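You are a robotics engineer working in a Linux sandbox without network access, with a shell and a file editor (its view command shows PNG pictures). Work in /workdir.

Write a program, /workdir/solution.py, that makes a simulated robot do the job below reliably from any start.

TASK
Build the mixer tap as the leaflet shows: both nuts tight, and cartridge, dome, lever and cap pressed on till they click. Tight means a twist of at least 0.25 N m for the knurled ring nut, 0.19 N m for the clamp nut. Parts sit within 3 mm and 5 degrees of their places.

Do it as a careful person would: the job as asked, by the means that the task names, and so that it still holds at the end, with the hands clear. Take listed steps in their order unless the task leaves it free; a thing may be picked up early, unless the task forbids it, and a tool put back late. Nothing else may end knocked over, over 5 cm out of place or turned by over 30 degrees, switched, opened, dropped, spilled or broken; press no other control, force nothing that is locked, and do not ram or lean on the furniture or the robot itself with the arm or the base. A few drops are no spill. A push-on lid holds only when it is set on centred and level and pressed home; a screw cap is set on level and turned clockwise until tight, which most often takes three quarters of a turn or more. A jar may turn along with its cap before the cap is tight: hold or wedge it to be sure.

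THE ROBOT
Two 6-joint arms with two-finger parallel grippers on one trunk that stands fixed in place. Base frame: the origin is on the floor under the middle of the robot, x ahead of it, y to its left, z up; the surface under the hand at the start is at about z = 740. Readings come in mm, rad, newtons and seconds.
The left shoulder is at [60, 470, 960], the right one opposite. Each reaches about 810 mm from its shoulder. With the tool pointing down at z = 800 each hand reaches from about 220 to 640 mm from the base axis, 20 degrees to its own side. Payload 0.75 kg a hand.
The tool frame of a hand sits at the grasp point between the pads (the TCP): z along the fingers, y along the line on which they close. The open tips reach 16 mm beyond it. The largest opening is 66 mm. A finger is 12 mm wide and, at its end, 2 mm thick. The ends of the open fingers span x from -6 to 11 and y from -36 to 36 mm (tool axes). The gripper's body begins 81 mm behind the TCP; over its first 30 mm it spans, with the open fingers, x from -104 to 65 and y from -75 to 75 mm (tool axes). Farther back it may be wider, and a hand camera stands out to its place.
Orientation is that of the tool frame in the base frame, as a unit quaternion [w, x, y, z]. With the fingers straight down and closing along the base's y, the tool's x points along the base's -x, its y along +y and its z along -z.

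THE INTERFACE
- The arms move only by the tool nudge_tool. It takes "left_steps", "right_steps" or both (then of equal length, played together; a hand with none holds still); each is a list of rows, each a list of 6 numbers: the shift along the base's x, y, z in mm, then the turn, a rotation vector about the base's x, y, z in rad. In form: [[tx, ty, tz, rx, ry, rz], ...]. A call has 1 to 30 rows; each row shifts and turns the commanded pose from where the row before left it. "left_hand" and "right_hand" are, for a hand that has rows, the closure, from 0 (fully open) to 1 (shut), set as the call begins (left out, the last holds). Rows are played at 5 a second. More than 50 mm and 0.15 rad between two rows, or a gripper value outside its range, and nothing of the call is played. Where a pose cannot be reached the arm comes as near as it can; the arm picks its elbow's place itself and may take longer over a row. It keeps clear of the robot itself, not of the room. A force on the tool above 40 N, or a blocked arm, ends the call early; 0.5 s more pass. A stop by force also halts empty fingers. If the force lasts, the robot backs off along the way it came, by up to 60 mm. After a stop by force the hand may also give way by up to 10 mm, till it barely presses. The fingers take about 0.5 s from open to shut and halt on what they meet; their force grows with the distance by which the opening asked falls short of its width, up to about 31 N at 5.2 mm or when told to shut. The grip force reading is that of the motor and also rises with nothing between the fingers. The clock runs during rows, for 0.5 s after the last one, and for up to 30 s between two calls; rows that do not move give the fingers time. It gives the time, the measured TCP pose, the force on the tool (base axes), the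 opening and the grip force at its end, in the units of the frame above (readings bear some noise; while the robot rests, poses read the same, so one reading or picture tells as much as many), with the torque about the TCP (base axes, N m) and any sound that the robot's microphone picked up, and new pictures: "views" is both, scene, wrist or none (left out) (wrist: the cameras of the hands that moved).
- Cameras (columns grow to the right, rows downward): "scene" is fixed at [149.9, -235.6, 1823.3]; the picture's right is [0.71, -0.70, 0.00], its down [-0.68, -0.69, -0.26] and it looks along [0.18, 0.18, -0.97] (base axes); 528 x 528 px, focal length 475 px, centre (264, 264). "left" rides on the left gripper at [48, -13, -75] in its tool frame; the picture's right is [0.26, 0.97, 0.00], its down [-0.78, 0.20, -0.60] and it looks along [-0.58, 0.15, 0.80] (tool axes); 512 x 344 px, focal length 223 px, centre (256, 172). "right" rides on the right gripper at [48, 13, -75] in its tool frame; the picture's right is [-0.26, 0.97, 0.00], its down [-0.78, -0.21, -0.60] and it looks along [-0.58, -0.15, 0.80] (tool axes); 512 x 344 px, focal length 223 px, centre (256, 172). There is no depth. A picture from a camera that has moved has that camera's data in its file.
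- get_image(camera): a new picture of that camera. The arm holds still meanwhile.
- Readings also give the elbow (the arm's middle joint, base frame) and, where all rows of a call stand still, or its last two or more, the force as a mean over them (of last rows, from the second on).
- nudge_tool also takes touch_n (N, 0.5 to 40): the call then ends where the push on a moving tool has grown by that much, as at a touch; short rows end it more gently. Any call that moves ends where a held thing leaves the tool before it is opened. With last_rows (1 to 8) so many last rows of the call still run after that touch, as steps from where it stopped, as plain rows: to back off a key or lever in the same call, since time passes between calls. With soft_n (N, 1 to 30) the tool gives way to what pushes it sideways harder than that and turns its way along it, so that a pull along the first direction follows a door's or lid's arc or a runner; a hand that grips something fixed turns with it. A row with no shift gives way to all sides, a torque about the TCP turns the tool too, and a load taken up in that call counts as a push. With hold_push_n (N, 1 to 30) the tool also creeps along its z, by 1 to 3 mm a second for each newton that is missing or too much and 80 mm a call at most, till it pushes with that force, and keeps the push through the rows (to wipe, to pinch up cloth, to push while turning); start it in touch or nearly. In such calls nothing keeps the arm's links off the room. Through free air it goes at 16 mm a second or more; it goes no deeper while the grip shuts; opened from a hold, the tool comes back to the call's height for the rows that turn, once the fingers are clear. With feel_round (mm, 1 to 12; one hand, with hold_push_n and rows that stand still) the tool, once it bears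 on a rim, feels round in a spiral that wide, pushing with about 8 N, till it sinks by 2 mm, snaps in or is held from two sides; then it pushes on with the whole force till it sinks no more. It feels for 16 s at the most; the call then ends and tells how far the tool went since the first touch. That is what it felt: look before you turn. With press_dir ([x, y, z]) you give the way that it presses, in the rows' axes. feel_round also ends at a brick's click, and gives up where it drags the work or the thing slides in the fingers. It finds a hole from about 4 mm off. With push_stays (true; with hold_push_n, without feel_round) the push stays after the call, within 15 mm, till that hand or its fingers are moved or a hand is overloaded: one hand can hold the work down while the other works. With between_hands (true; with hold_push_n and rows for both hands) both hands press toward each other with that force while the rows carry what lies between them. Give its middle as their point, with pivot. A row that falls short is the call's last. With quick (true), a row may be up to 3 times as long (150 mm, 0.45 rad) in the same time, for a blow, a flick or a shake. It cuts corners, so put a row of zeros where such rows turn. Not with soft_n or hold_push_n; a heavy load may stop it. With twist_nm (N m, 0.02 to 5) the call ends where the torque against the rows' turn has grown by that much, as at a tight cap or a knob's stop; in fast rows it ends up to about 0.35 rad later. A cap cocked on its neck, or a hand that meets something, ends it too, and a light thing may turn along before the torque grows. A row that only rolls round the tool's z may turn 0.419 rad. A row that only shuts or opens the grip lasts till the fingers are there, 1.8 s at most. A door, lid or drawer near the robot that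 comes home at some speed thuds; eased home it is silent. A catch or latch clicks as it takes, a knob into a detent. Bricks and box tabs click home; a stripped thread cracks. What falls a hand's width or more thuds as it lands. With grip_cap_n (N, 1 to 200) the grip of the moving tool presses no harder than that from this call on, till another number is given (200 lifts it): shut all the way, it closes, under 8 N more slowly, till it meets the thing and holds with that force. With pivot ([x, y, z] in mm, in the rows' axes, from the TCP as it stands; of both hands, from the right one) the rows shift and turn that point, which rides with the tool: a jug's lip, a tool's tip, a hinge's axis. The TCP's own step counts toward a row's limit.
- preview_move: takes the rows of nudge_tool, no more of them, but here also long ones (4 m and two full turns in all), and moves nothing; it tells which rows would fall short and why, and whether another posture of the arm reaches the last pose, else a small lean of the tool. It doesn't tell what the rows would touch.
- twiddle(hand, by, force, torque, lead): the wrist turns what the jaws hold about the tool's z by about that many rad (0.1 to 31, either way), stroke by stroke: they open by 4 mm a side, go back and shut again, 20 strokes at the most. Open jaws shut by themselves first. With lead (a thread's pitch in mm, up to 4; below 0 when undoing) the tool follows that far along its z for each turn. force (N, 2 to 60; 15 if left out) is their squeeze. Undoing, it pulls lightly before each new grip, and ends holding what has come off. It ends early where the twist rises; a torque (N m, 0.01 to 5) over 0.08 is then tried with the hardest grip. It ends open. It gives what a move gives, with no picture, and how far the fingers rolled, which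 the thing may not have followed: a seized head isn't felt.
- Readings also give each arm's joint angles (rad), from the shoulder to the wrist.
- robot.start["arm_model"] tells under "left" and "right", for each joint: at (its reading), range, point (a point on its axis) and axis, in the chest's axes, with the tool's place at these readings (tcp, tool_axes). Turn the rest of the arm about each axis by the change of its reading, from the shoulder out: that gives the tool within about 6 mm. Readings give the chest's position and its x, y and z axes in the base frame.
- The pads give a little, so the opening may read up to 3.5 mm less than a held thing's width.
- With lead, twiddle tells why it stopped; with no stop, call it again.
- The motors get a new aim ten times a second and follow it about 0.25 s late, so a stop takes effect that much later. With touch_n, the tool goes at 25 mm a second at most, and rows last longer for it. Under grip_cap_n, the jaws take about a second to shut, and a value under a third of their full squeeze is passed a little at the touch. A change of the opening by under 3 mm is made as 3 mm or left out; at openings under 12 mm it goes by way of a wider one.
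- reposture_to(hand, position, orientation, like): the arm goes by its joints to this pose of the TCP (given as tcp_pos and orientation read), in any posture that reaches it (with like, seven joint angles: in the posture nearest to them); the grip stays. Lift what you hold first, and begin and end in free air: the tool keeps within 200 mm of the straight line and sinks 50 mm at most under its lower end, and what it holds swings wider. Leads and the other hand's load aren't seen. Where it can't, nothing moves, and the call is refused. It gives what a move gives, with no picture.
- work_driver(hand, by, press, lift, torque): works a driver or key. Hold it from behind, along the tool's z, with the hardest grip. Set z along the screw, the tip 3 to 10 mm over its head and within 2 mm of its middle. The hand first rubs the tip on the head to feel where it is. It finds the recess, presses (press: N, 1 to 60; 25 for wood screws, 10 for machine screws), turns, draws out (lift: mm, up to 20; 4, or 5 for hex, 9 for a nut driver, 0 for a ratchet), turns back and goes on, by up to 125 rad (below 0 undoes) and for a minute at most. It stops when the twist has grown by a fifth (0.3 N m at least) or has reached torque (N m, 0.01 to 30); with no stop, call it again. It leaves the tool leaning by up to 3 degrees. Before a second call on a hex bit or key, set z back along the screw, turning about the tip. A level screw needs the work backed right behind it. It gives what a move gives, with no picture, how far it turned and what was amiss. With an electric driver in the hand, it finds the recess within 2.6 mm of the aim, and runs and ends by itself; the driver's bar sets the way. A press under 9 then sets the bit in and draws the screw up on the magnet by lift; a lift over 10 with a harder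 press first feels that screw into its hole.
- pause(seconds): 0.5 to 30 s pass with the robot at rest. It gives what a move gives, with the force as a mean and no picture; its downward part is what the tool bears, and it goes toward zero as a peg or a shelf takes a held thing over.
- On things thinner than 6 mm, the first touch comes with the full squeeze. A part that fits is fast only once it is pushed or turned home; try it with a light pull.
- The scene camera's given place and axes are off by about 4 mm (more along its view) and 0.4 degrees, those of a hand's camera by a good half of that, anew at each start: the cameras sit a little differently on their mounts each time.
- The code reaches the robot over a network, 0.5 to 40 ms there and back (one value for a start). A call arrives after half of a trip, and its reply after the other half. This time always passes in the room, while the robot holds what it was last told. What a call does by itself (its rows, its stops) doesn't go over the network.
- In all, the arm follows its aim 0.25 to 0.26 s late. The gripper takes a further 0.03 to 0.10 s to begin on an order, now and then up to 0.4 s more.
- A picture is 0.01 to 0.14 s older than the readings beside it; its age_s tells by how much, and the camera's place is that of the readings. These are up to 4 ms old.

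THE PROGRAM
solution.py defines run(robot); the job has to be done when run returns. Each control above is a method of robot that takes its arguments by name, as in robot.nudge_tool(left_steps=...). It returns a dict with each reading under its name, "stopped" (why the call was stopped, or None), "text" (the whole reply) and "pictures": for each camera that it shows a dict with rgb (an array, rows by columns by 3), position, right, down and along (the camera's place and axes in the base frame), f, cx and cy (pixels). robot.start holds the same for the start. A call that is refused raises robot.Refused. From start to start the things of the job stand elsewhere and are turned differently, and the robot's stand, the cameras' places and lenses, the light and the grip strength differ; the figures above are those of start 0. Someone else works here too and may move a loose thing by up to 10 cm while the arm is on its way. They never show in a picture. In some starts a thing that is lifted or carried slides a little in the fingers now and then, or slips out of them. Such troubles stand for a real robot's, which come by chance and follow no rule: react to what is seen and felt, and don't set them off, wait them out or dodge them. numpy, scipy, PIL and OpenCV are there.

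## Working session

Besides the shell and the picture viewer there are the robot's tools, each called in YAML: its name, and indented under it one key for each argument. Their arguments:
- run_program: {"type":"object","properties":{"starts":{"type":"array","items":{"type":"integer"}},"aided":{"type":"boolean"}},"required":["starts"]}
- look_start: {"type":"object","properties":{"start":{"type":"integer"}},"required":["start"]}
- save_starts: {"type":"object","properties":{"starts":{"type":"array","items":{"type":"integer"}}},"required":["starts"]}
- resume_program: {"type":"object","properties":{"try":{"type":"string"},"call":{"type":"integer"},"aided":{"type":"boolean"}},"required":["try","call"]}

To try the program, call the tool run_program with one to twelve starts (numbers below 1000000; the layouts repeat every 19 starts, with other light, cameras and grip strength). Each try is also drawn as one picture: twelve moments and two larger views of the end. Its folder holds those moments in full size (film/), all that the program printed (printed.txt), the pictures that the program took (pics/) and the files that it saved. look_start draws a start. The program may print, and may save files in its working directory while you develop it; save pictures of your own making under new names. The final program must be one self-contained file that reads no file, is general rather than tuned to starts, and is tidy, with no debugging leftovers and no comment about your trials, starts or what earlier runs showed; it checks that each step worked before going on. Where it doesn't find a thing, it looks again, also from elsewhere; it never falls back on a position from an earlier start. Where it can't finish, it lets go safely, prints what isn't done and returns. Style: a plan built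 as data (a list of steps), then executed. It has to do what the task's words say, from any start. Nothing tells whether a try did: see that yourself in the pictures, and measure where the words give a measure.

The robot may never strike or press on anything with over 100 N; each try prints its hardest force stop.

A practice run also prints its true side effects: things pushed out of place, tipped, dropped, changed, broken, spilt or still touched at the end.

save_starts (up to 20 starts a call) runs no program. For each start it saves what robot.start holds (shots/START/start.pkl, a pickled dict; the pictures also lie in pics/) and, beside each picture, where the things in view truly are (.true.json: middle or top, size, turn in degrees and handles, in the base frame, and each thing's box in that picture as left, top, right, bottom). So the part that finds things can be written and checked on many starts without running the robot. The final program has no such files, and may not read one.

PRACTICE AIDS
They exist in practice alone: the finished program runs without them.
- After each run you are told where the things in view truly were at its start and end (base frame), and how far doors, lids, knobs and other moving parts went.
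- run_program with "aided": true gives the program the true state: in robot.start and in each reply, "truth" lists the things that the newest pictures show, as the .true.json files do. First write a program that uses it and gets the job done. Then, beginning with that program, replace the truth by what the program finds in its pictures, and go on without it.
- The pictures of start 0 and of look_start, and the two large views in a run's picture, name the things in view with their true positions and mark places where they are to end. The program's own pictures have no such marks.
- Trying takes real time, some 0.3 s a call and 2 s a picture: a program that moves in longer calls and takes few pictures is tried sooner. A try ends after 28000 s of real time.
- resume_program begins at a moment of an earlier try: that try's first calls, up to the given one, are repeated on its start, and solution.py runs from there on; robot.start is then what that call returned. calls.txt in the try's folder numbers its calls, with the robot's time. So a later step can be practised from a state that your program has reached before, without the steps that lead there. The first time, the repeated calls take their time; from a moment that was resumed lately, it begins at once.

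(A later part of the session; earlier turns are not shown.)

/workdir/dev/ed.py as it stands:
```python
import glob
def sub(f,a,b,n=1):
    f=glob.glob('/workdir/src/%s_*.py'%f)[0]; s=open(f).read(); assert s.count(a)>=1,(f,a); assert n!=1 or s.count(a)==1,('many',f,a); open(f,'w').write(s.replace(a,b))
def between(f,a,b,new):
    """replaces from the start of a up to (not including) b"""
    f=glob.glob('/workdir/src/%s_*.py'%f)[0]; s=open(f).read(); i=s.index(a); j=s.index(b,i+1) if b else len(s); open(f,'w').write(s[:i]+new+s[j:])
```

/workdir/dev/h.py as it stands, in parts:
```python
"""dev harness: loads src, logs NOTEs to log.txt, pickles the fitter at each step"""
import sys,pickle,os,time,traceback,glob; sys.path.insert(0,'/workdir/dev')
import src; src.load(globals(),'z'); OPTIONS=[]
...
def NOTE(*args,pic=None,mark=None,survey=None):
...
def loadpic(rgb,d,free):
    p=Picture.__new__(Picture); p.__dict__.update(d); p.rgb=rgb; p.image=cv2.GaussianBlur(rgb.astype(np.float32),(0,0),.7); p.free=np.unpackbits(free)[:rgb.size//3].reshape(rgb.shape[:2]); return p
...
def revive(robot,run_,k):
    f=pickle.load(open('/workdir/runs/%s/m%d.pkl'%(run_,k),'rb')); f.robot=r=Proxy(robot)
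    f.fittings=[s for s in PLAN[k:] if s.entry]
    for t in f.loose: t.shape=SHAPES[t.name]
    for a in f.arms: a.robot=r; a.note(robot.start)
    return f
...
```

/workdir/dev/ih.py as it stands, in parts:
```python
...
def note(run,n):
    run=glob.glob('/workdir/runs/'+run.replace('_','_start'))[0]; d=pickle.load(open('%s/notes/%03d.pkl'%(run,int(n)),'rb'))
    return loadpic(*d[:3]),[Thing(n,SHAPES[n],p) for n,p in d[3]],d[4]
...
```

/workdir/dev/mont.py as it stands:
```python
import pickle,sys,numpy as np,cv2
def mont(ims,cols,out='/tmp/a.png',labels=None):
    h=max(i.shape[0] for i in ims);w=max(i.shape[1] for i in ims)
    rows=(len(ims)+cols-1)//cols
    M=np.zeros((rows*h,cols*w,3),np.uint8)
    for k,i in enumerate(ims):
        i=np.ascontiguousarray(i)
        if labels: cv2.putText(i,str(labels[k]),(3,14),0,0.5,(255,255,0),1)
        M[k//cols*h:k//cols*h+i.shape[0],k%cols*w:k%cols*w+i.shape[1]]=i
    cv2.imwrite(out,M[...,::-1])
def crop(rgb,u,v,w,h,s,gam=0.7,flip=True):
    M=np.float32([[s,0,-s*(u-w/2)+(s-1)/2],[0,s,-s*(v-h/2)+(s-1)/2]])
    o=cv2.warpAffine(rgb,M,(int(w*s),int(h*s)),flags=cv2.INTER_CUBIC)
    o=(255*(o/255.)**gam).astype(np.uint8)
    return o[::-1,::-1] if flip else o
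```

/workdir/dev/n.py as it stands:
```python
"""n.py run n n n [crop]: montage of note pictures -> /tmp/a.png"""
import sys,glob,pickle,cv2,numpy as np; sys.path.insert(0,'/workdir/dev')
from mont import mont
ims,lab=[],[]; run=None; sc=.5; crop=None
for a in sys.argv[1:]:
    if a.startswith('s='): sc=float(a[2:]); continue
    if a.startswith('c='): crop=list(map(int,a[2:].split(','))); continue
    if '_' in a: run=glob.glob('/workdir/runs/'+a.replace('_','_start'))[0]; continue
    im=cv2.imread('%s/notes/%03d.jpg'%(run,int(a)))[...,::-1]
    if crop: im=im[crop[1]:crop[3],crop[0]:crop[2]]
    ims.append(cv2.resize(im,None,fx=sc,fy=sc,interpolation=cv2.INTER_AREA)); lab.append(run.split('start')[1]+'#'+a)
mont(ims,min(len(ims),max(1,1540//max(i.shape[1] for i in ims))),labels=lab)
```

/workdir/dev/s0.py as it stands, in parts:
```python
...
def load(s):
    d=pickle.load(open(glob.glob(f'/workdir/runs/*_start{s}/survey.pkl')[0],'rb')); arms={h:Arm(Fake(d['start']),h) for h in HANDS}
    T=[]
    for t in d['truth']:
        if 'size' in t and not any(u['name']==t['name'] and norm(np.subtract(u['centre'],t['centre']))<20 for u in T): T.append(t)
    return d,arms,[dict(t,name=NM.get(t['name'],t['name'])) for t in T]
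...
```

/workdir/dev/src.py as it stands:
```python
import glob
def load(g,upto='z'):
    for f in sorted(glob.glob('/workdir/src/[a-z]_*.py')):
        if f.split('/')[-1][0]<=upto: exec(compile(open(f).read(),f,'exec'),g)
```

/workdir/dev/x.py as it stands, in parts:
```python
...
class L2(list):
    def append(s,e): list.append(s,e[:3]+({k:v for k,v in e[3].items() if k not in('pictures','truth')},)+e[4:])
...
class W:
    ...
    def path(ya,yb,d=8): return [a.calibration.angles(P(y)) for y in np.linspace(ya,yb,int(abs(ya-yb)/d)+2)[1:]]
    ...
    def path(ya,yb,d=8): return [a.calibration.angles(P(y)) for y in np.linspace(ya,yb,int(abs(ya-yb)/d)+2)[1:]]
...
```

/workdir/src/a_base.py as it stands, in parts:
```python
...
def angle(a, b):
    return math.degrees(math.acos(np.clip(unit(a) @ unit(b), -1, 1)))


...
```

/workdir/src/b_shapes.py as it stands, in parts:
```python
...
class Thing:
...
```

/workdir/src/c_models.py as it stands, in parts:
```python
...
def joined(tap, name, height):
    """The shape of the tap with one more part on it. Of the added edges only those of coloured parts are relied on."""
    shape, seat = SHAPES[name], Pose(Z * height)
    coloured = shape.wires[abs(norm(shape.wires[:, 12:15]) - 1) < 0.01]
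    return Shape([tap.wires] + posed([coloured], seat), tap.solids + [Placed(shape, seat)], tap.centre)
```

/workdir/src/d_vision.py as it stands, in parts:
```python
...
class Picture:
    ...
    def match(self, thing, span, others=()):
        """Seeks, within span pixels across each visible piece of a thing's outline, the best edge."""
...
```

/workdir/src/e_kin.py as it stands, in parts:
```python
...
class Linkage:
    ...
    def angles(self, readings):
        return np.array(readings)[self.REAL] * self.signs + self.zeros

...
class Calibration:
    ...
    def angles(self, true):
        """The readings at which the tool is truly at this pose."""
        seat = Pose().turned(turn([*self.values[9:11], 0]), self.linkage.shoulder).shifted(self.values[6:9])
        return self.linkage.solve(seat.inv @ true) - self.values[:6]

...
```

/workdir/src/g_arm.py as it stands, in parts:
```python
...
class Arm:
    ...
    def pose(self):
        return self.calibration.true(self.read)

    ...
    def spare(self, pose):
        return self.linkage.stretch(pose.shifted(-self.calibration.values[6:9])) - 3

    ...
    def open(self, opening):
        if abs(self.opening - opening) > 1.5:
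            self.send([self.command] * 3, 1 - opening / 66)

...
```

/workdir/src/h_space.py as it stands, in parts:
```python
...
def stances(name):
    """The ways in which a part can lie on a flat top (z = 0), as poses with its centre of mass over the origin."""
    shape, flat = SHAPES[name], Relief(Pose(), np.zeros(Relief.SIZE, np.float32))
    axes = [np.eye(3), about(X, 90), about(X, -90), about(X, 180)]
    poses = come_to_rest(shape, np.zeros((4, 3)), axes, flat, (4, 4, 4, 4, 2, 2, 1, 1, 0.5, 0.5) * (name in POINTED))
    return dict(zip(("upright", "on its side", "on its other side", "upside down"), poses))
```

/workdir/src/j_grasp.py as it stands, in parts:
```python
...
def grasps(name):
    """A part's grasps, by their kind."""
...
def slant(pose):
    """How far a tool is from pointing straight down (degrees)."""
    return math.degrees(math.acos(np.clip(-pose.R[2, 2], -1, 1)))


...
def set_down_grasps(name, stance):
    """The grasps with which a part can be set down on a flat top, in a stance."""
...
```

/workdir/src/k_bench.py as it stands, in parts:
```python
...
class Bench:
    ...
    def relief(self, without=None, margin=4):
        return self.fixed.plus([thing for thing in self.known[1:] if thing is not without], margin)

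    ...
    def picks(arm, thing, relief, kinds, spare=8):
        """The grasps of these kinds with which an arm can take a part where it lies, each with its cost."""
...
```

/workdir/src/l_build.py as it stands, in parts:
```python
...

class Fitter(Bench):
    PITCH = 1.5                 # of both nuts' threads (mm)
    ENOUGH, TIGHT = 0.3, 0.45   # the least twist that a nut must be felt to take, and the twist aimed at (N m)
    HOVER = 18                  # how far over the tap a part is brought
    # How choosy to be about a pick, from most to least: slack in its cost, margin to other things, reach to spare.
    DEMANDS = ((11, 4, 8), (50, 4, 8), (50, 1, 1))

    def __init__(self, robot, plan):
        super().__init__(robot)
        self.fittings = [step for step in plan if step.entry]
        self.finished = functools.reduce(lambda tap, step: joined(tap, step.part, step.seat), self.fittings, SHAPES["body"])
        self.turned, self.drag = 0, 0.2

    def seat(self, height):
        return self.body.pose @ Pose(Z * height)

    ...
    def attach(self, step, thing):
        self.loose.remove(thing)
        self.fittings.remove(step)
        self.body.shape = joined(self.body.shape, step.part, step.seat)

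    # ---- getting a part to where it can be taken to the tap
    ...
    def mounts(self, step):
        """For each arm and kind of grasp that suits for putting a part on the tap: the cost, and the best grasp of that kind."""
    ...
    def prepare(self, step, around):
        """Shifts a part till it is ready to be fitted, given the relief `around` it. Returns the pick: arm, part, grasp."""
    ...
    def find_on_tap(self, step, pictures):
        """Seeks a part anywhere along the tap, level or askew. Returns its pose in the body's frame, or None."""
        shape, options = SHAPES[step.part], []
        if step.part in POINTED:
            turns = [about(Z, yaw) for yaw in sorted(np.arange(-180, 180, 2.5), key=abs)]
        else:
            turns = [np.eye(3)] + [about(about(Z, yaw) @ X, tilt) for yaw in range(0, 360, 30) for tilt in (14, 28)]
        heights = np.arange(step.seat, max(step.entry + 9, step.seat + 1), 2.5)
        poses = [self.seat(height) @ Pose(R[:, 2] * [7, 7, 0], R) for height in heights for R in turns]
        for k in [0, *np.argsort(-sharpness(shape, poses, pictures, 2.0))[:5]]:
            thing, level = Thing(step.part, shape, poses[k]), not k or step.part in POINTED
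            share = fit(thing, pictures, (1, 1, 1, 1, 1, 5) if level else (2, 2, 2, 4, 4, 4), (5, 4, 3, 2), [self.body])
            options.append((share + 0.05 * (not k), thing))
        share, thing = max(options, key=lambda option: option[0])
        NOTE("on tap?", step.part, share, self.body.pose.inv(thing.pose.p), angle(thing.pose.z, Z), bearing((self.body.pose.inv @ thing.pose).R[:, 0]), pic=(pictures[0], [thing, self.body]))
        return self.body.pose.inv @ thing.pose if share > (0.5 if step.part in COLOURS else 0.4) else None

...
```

```bash
cd /workdir/dev; cat > /tmp/e2.py <<'E'
import sys; sys.path.insert(0,'/workdir/dev')
from ed import *
sub('l','''class Fitter(Bench):
''','''def assembled(fittings):
    return functools.reduce(lambda tap, step: joined(tap, step.part, step.seat), fittings, SHAPES["body"])


class Fitter(Bench):
''')
sub('l','''        self.fittings = [step for step in plan if step.entry]
        self.finished = functools.reduce(lambda tap, step: joined(tap, step.part, step.seat), self.fittings, SHAPES["body"])
''','''        self.fittings, self.fitted = [step for step in plan if step.entry], []
        self.finished = assembled(self.fittings)
''')
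sub('l','''        self.body.shape = joined(self.body.shape, step.part, step.seat)
''','''        self.fitted.append(step)
        self.body.shape = assembled(self.fitted)
''')
sub('l','''        shape, options = SHAPES[step.part], []
''','''        shape, options = SHAPES[step.part], []
        tap = Thing("body", assembled(other for other in self.fitted if other.part != step.part), self.body.pose)
''')
sub('l','(5, 4, 3, 2), [self.body])\n            options','(5, 4, 3, 2), [tap])\n            options')
sub('l','pic=(pictures[0], [thing, self.body])','pic=(pictures[0], [thing, tap])')
E
python3 /tmp/e2.py
python3 - <<'E'
s=open('/workdir/dev/h.py').read()
s=s.replace("f.fittings=[s for s in PLAN[k:] if s.entry]","f.fittings=[s for s in PLAN[k:] if s.entry]; f.fitted=[s for s in PLAN[:k] if s.entry]; f.body.shape=assembled(f.fitted); f.finished=assembled(f.fitted+f.fittings)")
open('/workdir/dev/h.py','w').write(s)
E
cat > /workdir/dev/build.py <<'E'
"""concatenates src into a self-contained solution (argv[1], default /workdir/final.py)"""
import glob,re,sys
s=''.join(open(f).read() for f in sorted(glob.glob('/workdir/src/[a-z]_*.py')))
s=''.join(l for l in s.splitlines(True) if not re.match(r'\s*(NOTE\(|OPTIONS\.)',l))
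out=sys.argv[1] if len(sys.argv)>1 else '/workdir/final.py'
open(out,'w').write(s); compile(s,out,'exec'); print(out,len(s.splitlines()),'lines; longest',max(map(len,s.splitlines())))
E
cat > /workdir/dev/k9.py <<'E'
"""offline: mounts and first move for each fitting, from a saved state"""
import sys; sys.path.insert(0,'/workdir/dev')
from h import *
run,k=sys.argv[1:3]; k=int(k)
f=pickle.load(open(glob.glob('/workdir/runs/'+run.replace('_','_start'))[0]+'/m%d.pkl'%k,'rb')); f.fittings=[s for s in PLAN[k:] if s.entry]; f.fitted=[s for s in PLAN[:k] if s.entry]
f.body.shape=assembled(f.fitted)
for t in f.loose: t.shape=SHAPES[t.name]
def pick(arm,thing,grasp): f._p=(arm,thing,grasp); return True
def set_down(arm,rest):
    a,t,g=f._p; print('   shift',t.name,a.hand,g.kind,t.centre,'->',rest.p,'t%d'%angle(rest.z,Z),'slant %d'%slant(rest@g.tool)); t.pose=rest
f.pick=pick; f.set_down=set_down
for s in PLAN[k:]:
    t0=time.time()
    try:
        if s.action in (Fitter.stand_up,Fitter.make_room): s.action(f,s)
        elif s.entry:
            a,t,g=f.prepare(s,f.relief); m=f.mounts(s)[a,g.kind][1]
            print(s.part,a.hand,g.kind,'roll %d'%np.degrees(a.calibration.angles(f.seat(s.entry)@m.tool)[5]),'%.1fs'%(time.time()-t0)); f.attach(s,t)
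    except Trouble as e: print('TROUBLE',e)
E
cd /workdir; export OMP_NUM_THREADS=1 OPENBLAS_NUM_THREADS=1; python3 dev/build.py; mkdir -p /tmp/w; cd /tmp/w; python3 /workdir/dev/k9.py 033_32 1 & python3 /workdir/dev/k9.py 033_31 1 > /tmp/o31; wait; cat /tmp/o31
```

```text
/workdir/final.py 2163 lines; longest 139
   shift cartridge right (1, 45, 0) [368.3   9.7 773.2] -> [320.2  51.2 740. ] t0 slant 44
base seal right (0, -20, 0) roll -96 0.2s
   shift base ring left (0, 10, 0) [521.1  66.3 761.4] -> [319.9 -20.8 740. ] t0 slant 10
base ring right (0, 10, 0) roll 0 0.9s
   shift slide ring left (0, 0, 0) [521.9 151.3 766.6] -> [307.9 -32.7 740. ] t0 slant 0
slide ring right (0, 10, 0) roll 0 1.1s
   shift cap right (0, 0, 0) [378.8 -86.5 762. ] -> [ 331.5 -116.8  740. ] t0 slant 0
spout right (0, -15, 240) roll 162 0.3s
slide ring left (0, -35, 0) roll -141 1.8s
ring nut left (0, -35, 0) roll -142 1.9s
cartridge right (0, -15, 0) roll 146 0.3s
   shift clamp nut left (0, 0, 0) [503.3 259.3 768.9] -> [320.5 111.2 740. ] t0 slant 0
clamp nut right (0, 20, 0) roll 0 1.0s
limiter ring right (0, -15, 0) roll 145 0.5s
dome right (0, -15, 0) roll 162 0.5s
lever right (0, -20, 180) roll -128 0.6s
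cap right (0, 15, 0) roll 0 0.2s
   shift cartridge right (1, 90, 0) [313.4 -92.4 773.2] -> [252.9 -24.9 757.5] t89 slant 0
   shift cartridge left (1, 55, 0) [264.7  -4.1 757.5] -> [264.7  -4.1 740. ] t0 slant 54
base seal right (0, 0, 0) roll 2 0.5s
   shift base ring left (0, 0, 0) [379.7 221.6 761.4] -> [264.  139.9 740. ] t0 slant 0
base ring right (0, -25, 0) roll -66 1.1s
slide ring right (0, -25, 0) roll -66 0.4s
spout right (0, 0, 270) roll 135 0.4s
   shift slide ring left (0, 0, 0) [465.2 109.9 766.6] -> [264.2 103.9 740. ] t0 slant 0
slide ring right (0, -15, 0) roll -55 1.5s
   shift ring nut right (0, 20, 0) [466.   24.5 762.1] -> [ 253.7 -184.1  740. ] t0 slant 20
ring nut right (0, 0, 0) roll 0 1.2s
cartridge right (0, 0, 0) roll 0 0.7s
   shift clamp nut left (0, 0, 0) [497.5 183.2 768.9] -> [444.5  44.9 756. ] t0 slant 0
clamp nut right (0, -25, 0) roll -80 1.4s
limiter ring right (0, 0, 0) roll 0 0.4s
dome right (0, 0, 0) roll 0 0.5s
lever right (0, 0, 210) roll -164 0.7s
cap right (0, 0, 0) roll 0 0.6s
```

run_program:
  starts: [39,40,41]
  aided: true

```text
start 39: the program ran to its end; ended at 641 s after 307 calls; force stops 0; side effects: none; picture: runs/034_start39/film.png
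truly, at the start (base frame, mm): base seal middle [416.0, 26.0, 765.0], turned -90.0 degrees; base ring middle [541.0, 33.0, 762.0], turned -101.0 degrees; slide ring middle [416.0, 111.0, 766.0], turned -90.0 degrees; swivel spout middle [528.0, -300.0, 787.0], turned 0.0 degrees; slide ring middle [516.0, 111.0, 766.0], turned -90.0 degrees; limiter ring middle [367.0, -35.0, 760.0], turned 70.0 degrees; knurled ring nut middle [378.0, 198.0, 762.0], turned -55.0 degrees; tap cartridge middle [370.0, -156.0, 774.0], turned 23.0 degrees; clamp nut middle [539.0, 204.0, 766.0], turned -37.0 degrees; dome cover middle [461.0, -289.0, 772.0], turned -90.0 degrees; mixer lever middle [358.0, -378.0, 769.0], turned -14.0 degrees; lever cap middle [430.0, -359.0, 761.0], turned 47.0 degrees; tap body middle [491.0, -99.0, 820.0], turned -90.0 degrees; tap parts board middle [466.0, -99.0, 760.0], turned -90.0 degrees; fudge box middle [496.0, -512.0, 749.0], turned -3.0 degrees; brown mailer left inner wall middle [408.0, -583.0, 741.0], turned to 0.0 degrees (shut 90.0, open 0.0)
truly, at the end (base frame, mm): base seal middle [492.0, -99.0, 772.0], turned -158.0 degrees; base ring middle [491.0, -100.0, 781.0], turned -52.0 degrees; slide ring middle [416.0, 111.0, 766.0], turned -90.0 degrees; swivel spout middle [528.0, -300.0, 787.0], turned 0.0 degrees; slide ring middle [516.0, 111.0, 766.0], turned -90.0 degrees; limiter ring middle [367.0, -35.0, 760.0], turned 70.0 degrees; knurled ring nut middle [378.0, 198.0, 762.0], turned -55.0 degrees; tap cartridge middle [387.0, -193.0, 790.0], turned -174.0 degrees; clamp nut middle [539.0, 204.0, 766.0], turned -38.0 degrees; dome cover middle [461.0, -289.0, 772.0], turned -90.0 degrees; mixer lever middle [358.0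, -377.0, 769.0], turned -15.0 degrees; lever cap middle [430.0, -359.0, 761.0], turned 47.0 degrees; brown mailer left inner wall middle [408.0, -583.0, 741.0], turned to 0.0 degrees (shut 90.0, open 0.0); brown mailer left front ear middle [319.0, -661.0, 741.0], turned to -0.0 degrees (shut 90.0, open 0.0); brown mailer left wall top middle [408.0, -617.0, 741.0], turned to 0.0 degrees (shut 90.0, open 0.0); fudge box middle [496.0, -512.0, 749.0], turned -3.0 degrees
truly, parts that move: brown mailer left inner wall turns from 90 (shut) to 0 (open) degrees: 0 at the start, 0 to 0 on the way, 0 at the end; brown mailer left front ear turns from 90 (shut) to 0 (open) degrees: -0 at the start, -0 to -0 on the way, -0 at the end; brown mailer left wall top turns from 90 (shut) to 0 (open) degrees: 0 at the start, 0 to 0 on the way, 0 at the end; brown mailer left outer wall turns from 90 (shut) to 0 (open) degrees: -0 at the start, -0 to -0 on the way, -0 at the end
fit the base ring: the base ring has not slid down to its place
fit the base ring: the base ring is not in sight
fit the base ring: the base ring is not in sight
fit the base ring: the base ring is not in sight
not done: fit the base ring; fit the lower slide ring; make room for the spout; fit the spout; fit the upper slide ring; start the ring nut; point the spout to the front; tighten the ring nut; set the cartridge in; click the cartridge home; start the clamp nut; tighten the clamp nut; fit the limiter ring; set the dome on; click the dome home; set the lever on; click the lever home; set the cap on; click the cap home; take the hands away
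clock 641 cpu 112 calls 307

start 40: the program ran to its end; ended at 481 s after 247 calls; force stops 0; side effects: none; picture: runs/034_start40/film.png
truly, at the start (base frame, mm): base seal middle [416.0, 26.0, 765.0], turned -90.0 degrees; base ring middle [516.0, 26.0, 762.0], turned -90.0 degrees; slide ring middle [416.0, 111.0, 766.0], turned -90.0 degrees; swivel spout middle [620.0, -309.0, 761.0], turned 80.0 degrees; slide ring middle [516.0, 111.0, 766.0], turned -90.0 degrees; limiter ring middle [355.0, -174.0, 755.0], turned -112.0 degrees; knurled ring nut middle [367.0, 229.0, 758.0], turned 103.0 degrees; tap cartridge middle [461.0, -214.0, 790.0], turned -90.0 degrees; clamp nut middle [504.0, 218.0, 766.0], turned -47.0 degrees; dome cover middle [461.0, -289.0, 772.0], turned -90.0 degrees; mixer lever middle [398.0, -333.0, 769.0], turned 0.0 degrees; lever cap middle [450.0, -433.0, 761.0], turned 7.0 degrees; tap body middle [491.0, -99.0, 820.0], turned -90.0 degrees; tap parts board middle [466.0, -99.0, 760.0], turned -90.0 degrees
truly, at the end (base frame, mm): base seal middle [491.0, -99.0, 772.0], turned -153.0 degrees; base ring middle [491.0, -99.0, 781.0], turned -165.0 degrees; slide ring middle [491.0, -99.0, 790.0], turned -29.0 degrees; swivel spout middle [620.0, -309.0, 761.0], turned 80.0 degrees; slide ring middle [516.0, 111.0, 766.0], turned -90.0 degrees; limiter ring middle [315.0, -181.0, 744.0], turned 144.0 degrees; knurled ring nut middle [367.0, 229.0, 758.0], turned 103.0 degrees; tap cartridge middle [461.0, -214.0, 790.0], turned -90.0 degrees; clamp nut middle [504.0, 218.0, 766.0], turned -46.0 degrees; dome cover middle [461.0, -289.0, 772.0], turned -90.0 degrees; mixer lever middle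 [398.0, -333.0, 769.0], turned 0.0 degrees; lever cap middle [450.0, -433.0, 761.0], turned 8.0 degrees; brown mailer left inner wall middle [408.0, -583.0, 741.0], turned to 0.0 degrees (shut 90.0, open 0.0); brown mailer left front ear middle [319.0, -661.0, 741.0], turned to -0.0 degrees (shut 90.0, open 0.0); brown mailer left wall top middle [408.0, -617.0, 741.0], turned to 0.0 degrees (shut 90.0, open 0.0); fudge box middle [496.0, -512.0, 749.0], turned -3.0 degrees
truly, parts that move: brown mailer left inner wall turns from 90 (shut) to 0 (open) degrees: 0 at the start, 0 to 0 on the way, 0 at the end; brown mailer left front ear turns from 90 (shut) to 0 (open) degrees: -0 at the start, -0 to -0 on the way, -0 at the end; brown mailer left wall top turns from 90 (shut) to 0 (open) degrees: 0 at the start, 0 to 0 on the way, 0 at the end; brown mailer left outer wall turns from 90 (shut) to 0 (open) degrees: -0 at the start, -0 to -0 on the way, -0 at the end
fit the base ring: the base ring has not slid down to its place
fit the spout: there is no way to take hold of the spout
fit the spout: there is no way to take hold of the spout
fit the spout: there is no way to take hold of the spout
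fit the spout: there is no way to take hold of the spout
not done: fit the spout; fit the upper slide ring; start the ring nut; point the spout to the front; tighten the ring nut; set the cartridge in; click the cartridge home; start the clamp nut; tighten the clamp nut; fit the limiter ring; set the dome on; click the dome home; set the lever on; click the lever home; set the cap on; click the cap home; take the hands away
clock 481 cpu 80 calls 247

start 41: the program ran to its end; ended at 652 s after 319 calls; force stops 0; side effects: none; picture: runs/034_start41/film.png
truly, at the start (base frame, mm): base seal middle [416.0, 26.0, 765.0], turned -90.0 degrees; base ring middle [516.0, 26.0, 762.0], turned -90.0 degrees; slide ring middle [416.0, 111.0, 766.0], turned -90.0 degrees; swivel spout middle [528.0, -300.0, 787.0], turned 0.0 degrees; slide ring middle [516.0, 111.0, 766.0], turned -90.0 degrees; limiter ring middle [355.0, -235.0, 755.0], turned -83.0 degrees; knurled ring nut middle [406.0, 233.0, 762.0], turned 97.0 degrees; tap cartridge middle [385.0, -62.0, 773.0], turned -18.0 degrees; clamp nut middle [498.0, 250.0, 762.0], turned -75.0 degrees; dome cover middle [346.0, -134.0, 767.0], turned -46.0 degrees; mixer lever middle [390.0, -370.0, 769.0], turned -36.0 degrees; lever cap middle [486.0, -461.0, 745.0], turned 177.0 degrees; tap body middle [491.0, -99.0, 820.0], turned -90.0 degrees; tap parts board middle [466.0, -99.0, 760.0], turned -90.0 degrees
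truly, at the end (base frame, mm): base seal middle [491.0, -98.0, 772.0], turned -134.0 degrees; base ring middle [491.0, -99.0, 781.0], turned -75.0 degrees; slide ring middle [416.0, 111.0, 766.0], turned -90.0 degrees; swivel spout middle [528.0, -300.0, 787.0], turned 0.0 degrees; slide ring middle [516.0, 111.0, 766.0], turned -90.0 degrees; limiter ring middle [355.0, -235.0, 755.0], turned -83.0 degrees; knurled ring nut middle [406.0, 233.0, 762.0], turned 97.0 degrees; tap cartridge middle [315.0, -3.0, 774.0], turned 96.0 degrees; clamp nut middle [498.0, 250.0, 762.0], turned -76.0 degrees; dome cover middle [346.0, -134.0, 767.0], turned -45.0 degrees; mixer lever middle [390.0, -370.0, 769.0], turned -36.0 degrees; lever cap middle [486.0, -461.0, 745.0], turned 177.0 degrees; cup divider middle [493.0, 534.0, 806.0], turned -90.0 degrees; brown mailer left inner wall middle [408.0, -583.0, 741.0], turned to 0.0 degrees (shut 90.0, open 0.0); brown mailer left front ear middle [319.0, -661.0, 741.0], turned to -0.0 degrees (shut 90.0, open 0.0); brown mailer left wall top middle [408.0, -617.0, 741.0], turned to 0.0 degrees (shut 90.0, open 0.0)
truly, parts that move: brown mailer left inner wall turns from 90 (shut) to 0 (open) degrees: 0 at the start, 0 to 0 on the way, 0 at the end; brown mailer left front ear turns from 90 (shut) to 0 (open) degrees: -0 at the start, -0 to -0 on the way, -0 at the end; brown mailer left wall top turns from 90 (shut) to 0 (open) degrees: 0 at the start, 0 to 0 on the way, 0 at the end; brown mailer left outer wall turns from 90 (shut) to 0 (open) degrees: -0 at the start, -0 to -0 on the way, -0 at the end
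fit the base ring: the base ring has not slid down to its place
fit the base ring: the base ring is not in sight
fit the base ring: the base ring is not in sight
fit the base ring: the base ring is not in sight
not done: fit the base ring; fit the lower slide ring; make room for the spout; fit the spout; fit the upper slide ring; start the ring nut; point the spout to the front; tighten the ring nut; set the cartridge in; click the cartridge home; start the clamp nut; tighten the clamp nut; fit the limiter ring; set the dome on; click the dome home; set the lever on; click the lever home; set the cap on; click the cap home; take the hands away
clock 651 cpu 114 calls 319
```

```bash
cd /workdir; for s in 39 40 41; do echo == $s; cut -c1-150 runs/034_start$s/log.txt | grep -v "^[0-9.]* found\|calibrated" | awk '/TROUBLE/{n++} n<2' | head -52; done | grep -v " lower \[" 
```

```text
== 39
0.0 STEP find the parts (0) cpu 0 calls 0
89.5 STEP stand the cartridge up, so that it cannot roll (1) cpu 54 calls 46
89.5 pick right cartridge (1 55 0) [364.1 -142.8 773.4] tilt 89.99 slant 34.99 
126.0 see cartridge 0.69 [-0.5 0.2 -0.0] [0.0 0.0 -0.1] #2 T[370.0 -156.0 774.0] t89 y23
134.3 at [-0.0 0.0 0.8] [-4.9 -3.5 4.2] 
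137.8 set down cartridge [384.6 -190.8 756.0] tilt 0.00 slant 55.00 
146.5 load cartridge 33.50 0.38 [-0.8 -0.1 -0.8] [-0.1 0.2 0.4] #3 T[389.0 -194.0 813.0] t0 y-175
149.7 down [0.5 1.0 0.5] [-3.6 -4.5 8.6] 
156.0 see cartridge 0.53 [1.1 -0.2 0.0] [0.0 0.0 0.5] #4 T[387.0 -193.0 790.0] t0 y-174
156.0 STEP fit the base seal (2) cpu 55 calls 67
156.0 pick right base seal (0 0 0) [413.3 29.3 765.4] tilt 0.00 slant 0.00 
167.3 see base seal 0.74 [0.1 0.9 0.1] [0.0 0.0 0.0] #5 T[416.0 26.0 765.0] t0 y-90
167.3 pick right base seal (0 5 0) [413.4 30.2 765.4] tilt 0.01 slant 5.01 
170.6 see base seal 0.73 [0.3 -0.4 0.1] [0.0 -0.0 -0.0] #6 T[416.0 26.0 765.0] t0 y-90
181.8 at [-0.0 0.8 0.3] [6.2 8.6 5.0] 
190.2 load base seal 4.50 0.92 [2.3 -0.2 -1.6] [2.4 0.4 -0.0] #7 T[488.0 -102.0 904.0] t2 y-154
190.2 body 0.74 plate 49.60 [0.3 0.1 -0.0] 0.10 #8 T[491.0 -99.0 820.0] t0 y-90
192.7 over right (0 5 0) 6.14 [0.3 0.3 135.7 -0.1 -0.1] 
204.0 hooked [-0.0 2.1 119.6 7.4 6.7] [1.5 2.1 5.7] 
217.5 body 0.77 plate 152.11 [-0.1 0.1 -0.0] 0.06 #9 T[491.0 -99.0 820.0] t0 y-90
217.5 on tap? base seal 0.84 [0.3 -0.1 106.0] 12.93 0.81 #10 T[491.0 -99.0 864.0] t16 y-150
217.5 STEP fit the base ring (3) cpu 57 calls 104
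217.5 pick left base ring (0 20 0) [538.0 36.3 761.3] tilt 0.01 slant 19.99 
228.7 see base ring 0.64 [0.2 0.3 -0.0] [-0.0 -0.0 0.0] #11 T[541.0 33.0 762.0] t0 y-101
233.2 at [-0.0 0.3 -0.3] [2.3 -2.7 9.1] 
236.7 set down base ring [492.3 37.3 756.0] tilt 0.00 slant 20.00 
239.4 load base ring 58.00 0.53 [-0.6 -0.1 -0.1] [0.0 -1.6 -0.1] #12 T[494.0 34.0 782.0] t1 y-111
242.5 down [1.9 -1.5 0.6] [-7.6 8.0 2.8] 
247.8 see base ring 0.57 [-0.6 0.9 -0.0] [-0.0 0.0 0.0] #13 T[498.0 32.0 762.0] t0 y-111
247.8 pick right base ring (0 -25 0) [494.2 36.0 761.5] tilt 0.00 slant 25.00 
259.9 see base ring 0.43 [0.8 -1.5 0.0] [-0.0 -0.0 -0.0] #14 T[498.0 32.0 762.0] t0 y-111
267.2 at [-0.6 0.5 0.0] [-6.8 -8.0 3.1] 
276.9 load base ring 57.00 0.38 [-1.3 -0.7 2.7] [-0.1 2.0 -0.4] #15 T[491.0 -101.0 908.0] t0 y-51
276.9 body 0.66 plate 57.27 [-0.2 -0.2 0.0] 0.09 #16 T[491.0 -99.0 820.0] t0 y-90
279.2 over right (0 -25 0) 22.57 [0.1 0.1 134.0 -0.5 -0.5] 
309.5 body 0.69 plate 153.40 [0.4 0.3 0.0] 0.01 #17 T[491.0 -99.0 820.0] t0 y-90
309.5 on tap? base ring 0.30 [0.9 -0.6 19.3] 0.27 -0.00 #18 T[491.0 -100.0 781.0] t0 y-52
309.5 TROUBLE the base ring has not slid down to its place 
322.4 body 0.70 plate 152.54 [0.0 0.0 -0.0] 0.06 #19 T[491.0 -99.0 820.0] t0 y-90
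322.4 on tap? base ring 0.27 [1.5 0.8 97.1] 12.22 -0.55 #20 T[491.0 -100.0 781.0] t0 y-52
337.9 searched base ring False () #21 
== 40
0.0 STEP find the parts (0) cpu 0 calls 0
89.9 STEP stand the cartridge up, so that it cannot roll (1) cpu 55 calls 46
89.9 STEP fit the base seal (2) cpu 55 calls 46
89.9 pick right base seal (0 10 0) [416.8 18.7 765.4] tilt 0.00 slant 10.00 
123.2 see base seal 0.75 [-0.1 0.4 0.1] [0.0 -0.0 -0.0] #2 T[416.0 26.0 765.0] t0 y-90
133.7 at [0.5 0.3 1.4] [-6.9 -9.2 5.7] 
142.1 load base seal 4.70 0.94 [2.0 -0.2 -1.8] [2.1 -0.5 -0.1] #3 T[487.0 -101.0 904.0] t1 y-155
142.1 body 0.74 plate 46.25 [0.2 -0.0 -0.0] -0.23 #4 T[491.0 -99.0 820.0] t0 y-90
147.3 over right (0 10 0) 9.66 [-0.2 -0.1 135.3 -0.3 0.0] 
154.5 hooked [-1.2 0.5 120.0 7.0 6.9] [1.5 1.3 6.2] 
168.9 body 0.77 plate 143.75 [-0.2 0.1 -0.0] -0.18 #5 T[491.0 -99.0 820.0] t0 y-90
168.9 on tap? base seal 0.82 [0.2 -0.0 106.1] 18.26 1.11 #6 T[490.0 -98.0 864.0] t18 y-155
168.9 STEP fit the base ring (3) cpu 56 calls 78
168.9 pick left base ring (0 15 0) [516.6 18.3 761.3] tilt 0.01 slant 15.01 
180.1 see base ring 0.71 [-0.1 0.3 0.0] [-0.0 -0.0 -0.0] #7 T[516.0 26.0 762.0] t0 y-90
191.8 at [0.6 0.2 -0.9] [-2.3 1.7 3.7] 
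195.3 set down base ring [315.8 15.0 740.0] tilt 0.00 slant 15.00 
200.2 load base ring 57.70 0.75 [-0.7 0.0 0.0] [-0.1 -1.5 0.2] #8 T[317.0 26.0 766.0] t1 y-105
203.1 down [1.7 -2.4 0.2] [-5.4 7.8 2.6] 
208.1 see base ring 0.78 [0.1 0.4 0.0] [-0.0 -0.0 -0.0] #9 T[317.0 19.0 746.0] t0 y-105
208.1 pick right base ring (0 5 0) [317.5 12.8 745.5] tilt 0.01 slant 4.99 
218.0 see base ring 0.70 [0.1 -0.8 0.0] [0.0 -0.0 0.0] #10 T[317.0 19.0 746.0] t0 y-105
223.0 at [0.5 -0.3 0.8] [0.0 0.1 2.0] 
232.8 load base ring 56.90 0.32 [0.3 -0.1 -1.0] [0.0 1.1 -0.0] #11 T[491.0 -100.0 908.0] t0 y-165
232.8 body 0.63 plate 49.97 [0.4 -0.1 -0.0] -0.30 #12 T[491.0 -99.0 820.0] t0 y-90
234.4 over right (0 5 0) 4.75 [-0.3 -0.6 134.7 0.2 -0.1] 
262.2 body 0.68 plate 143.83 [-0.4 0.0 -0.0] -0.19 #13 T[491.0 -99.0 820.0] t0 y-90
262.2 on tap? base ring 0.38 [1.7 1.1 19.7] 0.67 -0.01 #14 T[491.0 -100.0 781.0] t0 y-165
262.2 TROUBLE the base ring has not slid down to its place 
274.8 body 0.67 plate 144.13 [-0.1 -0.1 -0.0] -0.20 #15 T[491.0 -99.0 820.0] t0 y-90
274.8 on tap? base ring 0.41 [1.9 1.1 19.6] 0.68 -0.02 #16 T[491.0 -100.0 781.0] t0 y-165
274.8 STEP fit the lower slide ring (4) cpu 59 calls 137
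274.8 pick left slide ring (0 0 0) [417.1 103.6 766.6] tilt 0.00 slant 0.00 
285.6 see slide ring 0.85 [-0.2 0.3 -0.0] [0.0 0.0 -0.0] #17 T[416.0 111.0 766.0] t0 y-90
292.6 at [-0.1 -0.4 0.8] [-6.9 7.7 2.1] 
296.1 set down slide ring [304.2 99.0 740.0] tilt 0.00 slant 0.00 
299.4 load slide ring 53.80 0.63 [-0.2 0.2 0.1] [-0.4 -0.6 -0.0] #18 T[304.0 106.0 763.0] t1 y-60
302.4 down [0.8 -0.5 0.1] [-3.8 6.2 4.7] 
307.4 see slide ring 0.60 [0.1 -0.5 -0.0] [0.0 0.0 0.0] #19 T[305.0 104.0 743.0] t0 y-60
307.4 pick right slide ring (0 -20 0) [305.3 97.9 743.5] tilt 0.00 slant 20.00 
317.1 see slide ring 0.60 [0.5 -0.7 -0.0] [0.0 -0.0 -0.0] #20 T[305.0 104.0 743.0] t0 y-60
324.2 at [0.1 -0.1 0.4] [-5.5 -12.2 3.5] 
333.1 load slide ring 53.00 0.55 [-0.3 0.2 0.1] [0.0 -0.3 0.0] #21 T[491.0 -100.0 898.0] t0 y-31
== 41
0.0 STEP find the parts (0) cpu 0 calls 0
89.2 STEP stand the cartridge up, so that it cannot roll (1) cpu 54 calls 46
89.2 pick right cartridge (1 95 0) [372.4 -61.9 773.4] tilt 90.03 slant 5.35 
123.1 see cartridge 0.68 [0.1 -0.0 0.0] [0.0 -0.0 -0.1] #2 T[385.0 -62.0 773.0] t90 y-18
130.3 at [-0.5 -0.3 -0.2] [-5.3 -6.3 2.0] 
133.8 set down cartridge [307.0 -24.9 757.5] tilt 90.00 slant 5.00 
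137.9 load cartridge 33.30 0.57 [0.4 0.1 -0.6] [-0.0 -0.2 0.4] #3 T[317.0 8.0 780.0] t90 y165
141.1 down [0.2 1.2 0.3] [-5.0 -9.1 4.1] 
147.1 see cartridge 0.70 [-2.2 0.5 0.0] [0.0 -0.0 0.5] #4 T[315.0 10.0 758.0] t90 y165
147.1 pick left cartridge (1 55 0) [310.9 -0.3 757.4] tilt 90.00 slant 35.00 
156.7 see cartridge 0.63 [-0.4 0.2 -0.0] [-0.0 0.0 0.1] #5 T[315.0 10.0 758.0] t90 y165
163.2 at [-0.1 -0.6 -0.5] [-0.4 2.2 2.0] 
166.7 set down cartridge [313.3 -1.7 740.0] tilt 0.00 slant 55.00 
175.8 load cartridge 33.30 0.39 [-1.4 -0.1 -0.5] [0.0 1.0 0.2] #6 T[315.0 -3.0 798.0] t0 y96
178.8 down [-0.5 0.5 0.3] [-2.9 4.3 6.2] 
185.0 see cartridge 0.53 [-0.1 -0.7 -0.0] [0.0 -0.0 0.3] #7 T[315.0 -3.0 774.0] t0 y96
185.0 STEP fit the base seal (2) cpu 56 calls 85
185.0 pick right base seal (0 5 0) [414.6 25.9 765.4] tilt 0.00 slant 5.00 
199.1 see base seal 0.73 [0.7 0.3 0.1] [0.0 -0.0 -0.0] #8 T[416.0 26.0 765.0] t0 y-90
199.1 pick right base seal (0 5 0) [415.3 26.2 765.5] tilt 0.01 slant 5.01 
201.8 see base seal 0.73 [-0.2 0.1 0.1] [0.0 -0.0 0.0] #9 T[416.0 26.0 765.0] t0 y-90
207.4 at [0.6 -0.5 0.7] [-9.3 -13.9 1.7] 
215.2 load base seal 4.20 0.91 [3.6 -0.3 -0.8] [1.3 -0.1 -0.0] #10 T[488.0 -104.0 904.0] t0 y-142
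215.2 body 0.74 plate 49.53 [0.4 -0.2 0.0] -0.17 #11 T[491.0 -99.0 820.0] t0 y-90
219.6 over right (0 5 0) 4.89 [0.2 -0.3 134.7 -0.1 0.3] 
225.8 hooked [-2.1 0.0 117.7 6.8 7.0] [5.5 4.3 7.7] 
239.1 body 0.76 plate 150.21 [0.2 0.6 0.0] -0.28 #12 T[491.0 -99.0 820.0] t0 y-90
239.1 on tap? base seal 0.79 [-0.1 0.0 105.9] 18.44 -0.07 #13 T[491.0 -100.0 864.0] t19 y-136
239.1 STEP fit the base ring (3) cpu 58 calls 114
239.1 pick right base ring (0 40 0) [514.4 25.7 761.4] tilt 0.01 slant 40.00 
246.0 see base ring 0.77 [0.4 -0.4 0.0] [0.0 -0.0 0.0] #14 T[516.0 26.0 762.0] t0 y-90
254.7 at [-0.2 0.2 1.0] [-8.9 -12.0 5.9] 
258.1 set down base ring [444.2 -242.3 756.0] tilt 0.00 slant 40.00 
266.4 load base ring 57.30 0.59 [0.2 -0.0 -0.8] [-0.0 -0.5 0.0] #15 T[447.0 -244.0 780.0] t0 y-90
269.4 down [0.8 1.4 0.6] [-3.5 -2.3 7.3] 
274.4 see base ring 0.70 [-0.4 0.4 0.0] [0.0 -0.0 -0.0] #16 T[449.0 -240.0 762.0] t0 y-90
274.4 pick right base ring (0 0 0) [444.5 -240.6 761.5] tilt 0.01 slant 0.01 
280.0 see base ring 0.56 [1.7 0.3 -0.0] [-0.0 0.0 -0.0] #17 T[449.0 -240.0 762.0] t0 y-90
284.1 at [-0.1 -0.4 -0.7] [0.2 -0.2 2.7] 
293.2 load base ring 57.00 0.35 [0.2 -0.3 -1.3] [0.1 0.7 -0.0] #18 T[492.0 -98.0 905.0] t1 y-75
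293.2 body 0.63 plate 51.17 [0.4 -0.1 -0.0] -0.33 #19 T[491.0 -99.0 820.0] t0 y-90
298.3 over right (0 0 0) 0.83 [-0.2 0.4 136.0 0.6 0.2] 
323.8 body 0.68 plate 150.69 [-0.5 0.1 0.0] -0.23 #20 T[491.0 -99.0 820.0] t0 y-90
```

```bash
cd /workdir; export OMP_NUM_THREADS=1 OPENBLAS_NUM_THREADS=1; cat > dev/st.py <<'E'
import sys; sys.path.insert(0,'/workdir/dev')
from h import *
def state(run,k):
    f=pickle.load(open(glob.glob('/workdir/runs/'+run.replace('_','_start'))[0]+'/m%d.pkl'%k,'rb')); f.fittings=[s for s in PLAN[k:] if s.entry]; f.fitted=[s for s in PLAN[:k] if s.entry]
    f.body.shape=assembled(f.fitted); f.finished=assembled(f.fitted+f.fittings)
    for t in f.loose: t.shape=SHAPES[t.name]
    return f
def note(run,n):
    run=glob.glob('/workdir/runs/'+run.replace('_','_start'))[0]; d=pickle.load(open('%s/notes/%03d.pkl'%(run,int(n)),'rb'))
    return loadpic(*d[:3]),[Thing(n,SHAPES[n],p) for n,p in d[3]],d[4]
def part(f,name): return [t for t in f.loose if t.name==name][0]
E
cd /tmp/w; cat > /tmp/t.py <<'E'
import sys; sys.path.insert(0,'/workdir/dev')
from st import *
f=state('034_39',2); a,t,g=f.prepare(PLAN[2],f.relief); print(g.kind,a.spare(t.pose@g.tool),np.degrees(a.calibration.angles(t.pose@g.tool)),np.degrees(a.linkage.limits))
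p,(s,),_=note('034_39',5); print(s.pose.gap(t.pose),np.degrees(a.calibration.angles(s.pose@g.tool)))
f=state('034_40',6); t=part(f,'spout'); print(t.pose.p,t.pose.R,t.centre)
for st in stances('spout'): print(st,stances('spout')[st].z,sorted({g.kind for g in set_down_grasps('spout',st) if g.kind[0]==1}),len(set_down_grasps('spout',st)))
for mg in (4,1):
    print(mg,sorted({(a.hand,g.kind) for a in f.arms for c,_,g in f.picks(a,t,f.relief(t,mg),grasps(t.name),1)}))
E
python3 /tmp/t.py; python3 /workdir/dev/n.py 034_39 18 20 s=.75
```

```text
(0, 0, 0) 20.363809619011022 [ 55.1  72.6  31.6  -1.1  74.1 -98.1] [[-175.   -92.8   -9.2 -175.  -105.  -175. ]
 [ 175.    81.2  166.8  175.   126.   175. ]]
(np.float64(0.9182398499731262), 0.01184790343987172) [ 55.1  72.8  31.1  -1.1  74.4 -98.1]
[ 604.3 -226.1  768.1] [[ 0.2 -0.   1. ]
 [ 1.  -0.1 -0.2]
 [ 0.1  1.  -0. ]] [ 627.3 -290.4  763. ]
upright [-0.1  0.   1. ] [(1, -90, 0), (1, -90, 5), (1, -90, 10), (1, -90, 15), (1, -90, 20), (1, -90, 25), (1, -90, 30), (1, -90, 35), (1, -90, 40), (1, -90, 45), (1, -90, 50), (1, -90, 310), (1, -90, 315), (1, -90, 320), (1, -90, 325), (1, -90, 330), (1, -90, 335), (1, -90, 340), (1, -90, 345), (1, -90, 350), (1, -90, 355), (1, 90, 130), (1, 90, 135), (1, 90, 140), (1, 90, 145), (1, 90, 150), (1, 90, 155), (1, 90, 160), (1, 90, 165), (1, 90, 170), (1, 90, 175), (1, 90, 180), (1, 90, 185), (1, 90, 190), (1, 90, 195), (1, 90, 200), (1, 90, 205), (1, 90, 210), (1, 90, 215), (1, 90, 220), (1, 90, 225), (1, 90, 230)] 252
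on its side [ 0. -1. -0.] [(1, -90, 45), (1, -90, 50), (1, -90, 55), (1, -90, 60), (1, -90, 65), (1, -90, 70), (1, -90, 75), (1, -90, 80), (1, -90, 85), (1, -90, 90), (1, -90, 95), (1, -90, 100), (1, -90, 105), (1, -90, 110), (1, -90, 115), (1, -90, 120), (1, -90, 125), (1, -90, 130), (1, 90, 225), (1, 90, 230), (1, 90, 235), (1, 90, 240), (1, 90, 245), (1, 90, 250), (1, 90, 255), (1, 90, 260), (1, 90, 265), (1, 90, 270), (1, 90, 275), (1, 90, 280), (1, 90, 285), (1, 90, 290), (1, 90, 295), (1, 90, 300), (1, 90, 305), (1, 90, 310)] 38
on its other side [ 0.  1. -0.] [(1, -90, 230), (1, -90, 235), (1, -90, 240), (1, -90, 245), (1, -90, 250), (1, -90, 255), (1, -90, 260), (1, -90, 265), (1, -90, 270), (1, -90, 275), (1, -90, 280), (1, -90, 285), (1, -90, 290), (1, -90, 295), (1, -90, 300), (1, -90, 305), (1, -90, 310), (1, -90, 315), (1, 90, 50), (1, 90, 55), (1, 90, 60), (1, 90, 65), (1, 90, 70), (1, 90, 75), (1, 90, 80), (1, 90, 85), (1, 90, 90), (1, 90, 95), (1, 90, 100), (1, 90, 105), (1, 90, 110), (1, 90, 115), (1, 90, 120), (1, 90, 125), (1, 90, 130), (1, 90, 135)] 38
upside down [-0.  0. -1.] [(1, -90, 130), (1, -90, 135), (1, -90, 140), (1, -90, 145), (1, -90, 150), (1, -90, 155), (1, -90, 160), (1, -90, 165), (1, -90, 170), (1, -90, 175), (1, -90, 180), (1, -90, 185), (1, -90, 190), (1, -90, 195), (1, -90, 200), (1, -90, 205), (1, -90, 210), (1, -90, 215), (1, -90, 220), (1, -90, 225), (1, -90, 230), (1, 90, 0), (1, 90, 5), (1, 90, 10), (1, 90, 15), (1, 90, 20), (1, 90, 25), (1, 90, 30), (1, 90, 35), (1, 90, 40), (1, 90, 45), (1, 90, 50), (1, 90, 310), (1, 90, 315), (1, 90, 320), (1, 90, 325), (1, 90, 330), (1, 90, 335), (1, 90, 340), (1, 90, 345), (1, 90, 350), (1, 90, 355)] 42
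4 [('right', (1, -90, 100)), ('right', (1, -90, 105)), ('right', (1, -90, 110)), ('right', (1, -90, 115)), ('right', (1, -90, 120)), ('right', (1, -90, 125)), ('right', (1, 90, 280)), ('right', (1, 90, 285)), ('right', (1, 90, 290)), ('right', (1, 90, 295)), ('right', (1, 90, 300)), ('right', (1, 90, 305))]
1 [('right', (1, -90, 100)), ('right', (1, -90, 105)), ('right', (1, -90, 110)), ('right', (1, -90, 115)), ('right', (1, -90, 120)), ('right', (1, -90, 125)), ('right', (1, 90, 280)), ('right', (1, 90, 285)), ('right', (1, 90, 290)), ('right', (1, 90, 295)), ('right', (1, 90, 300)), ('right', (1, 90, 305))]
```

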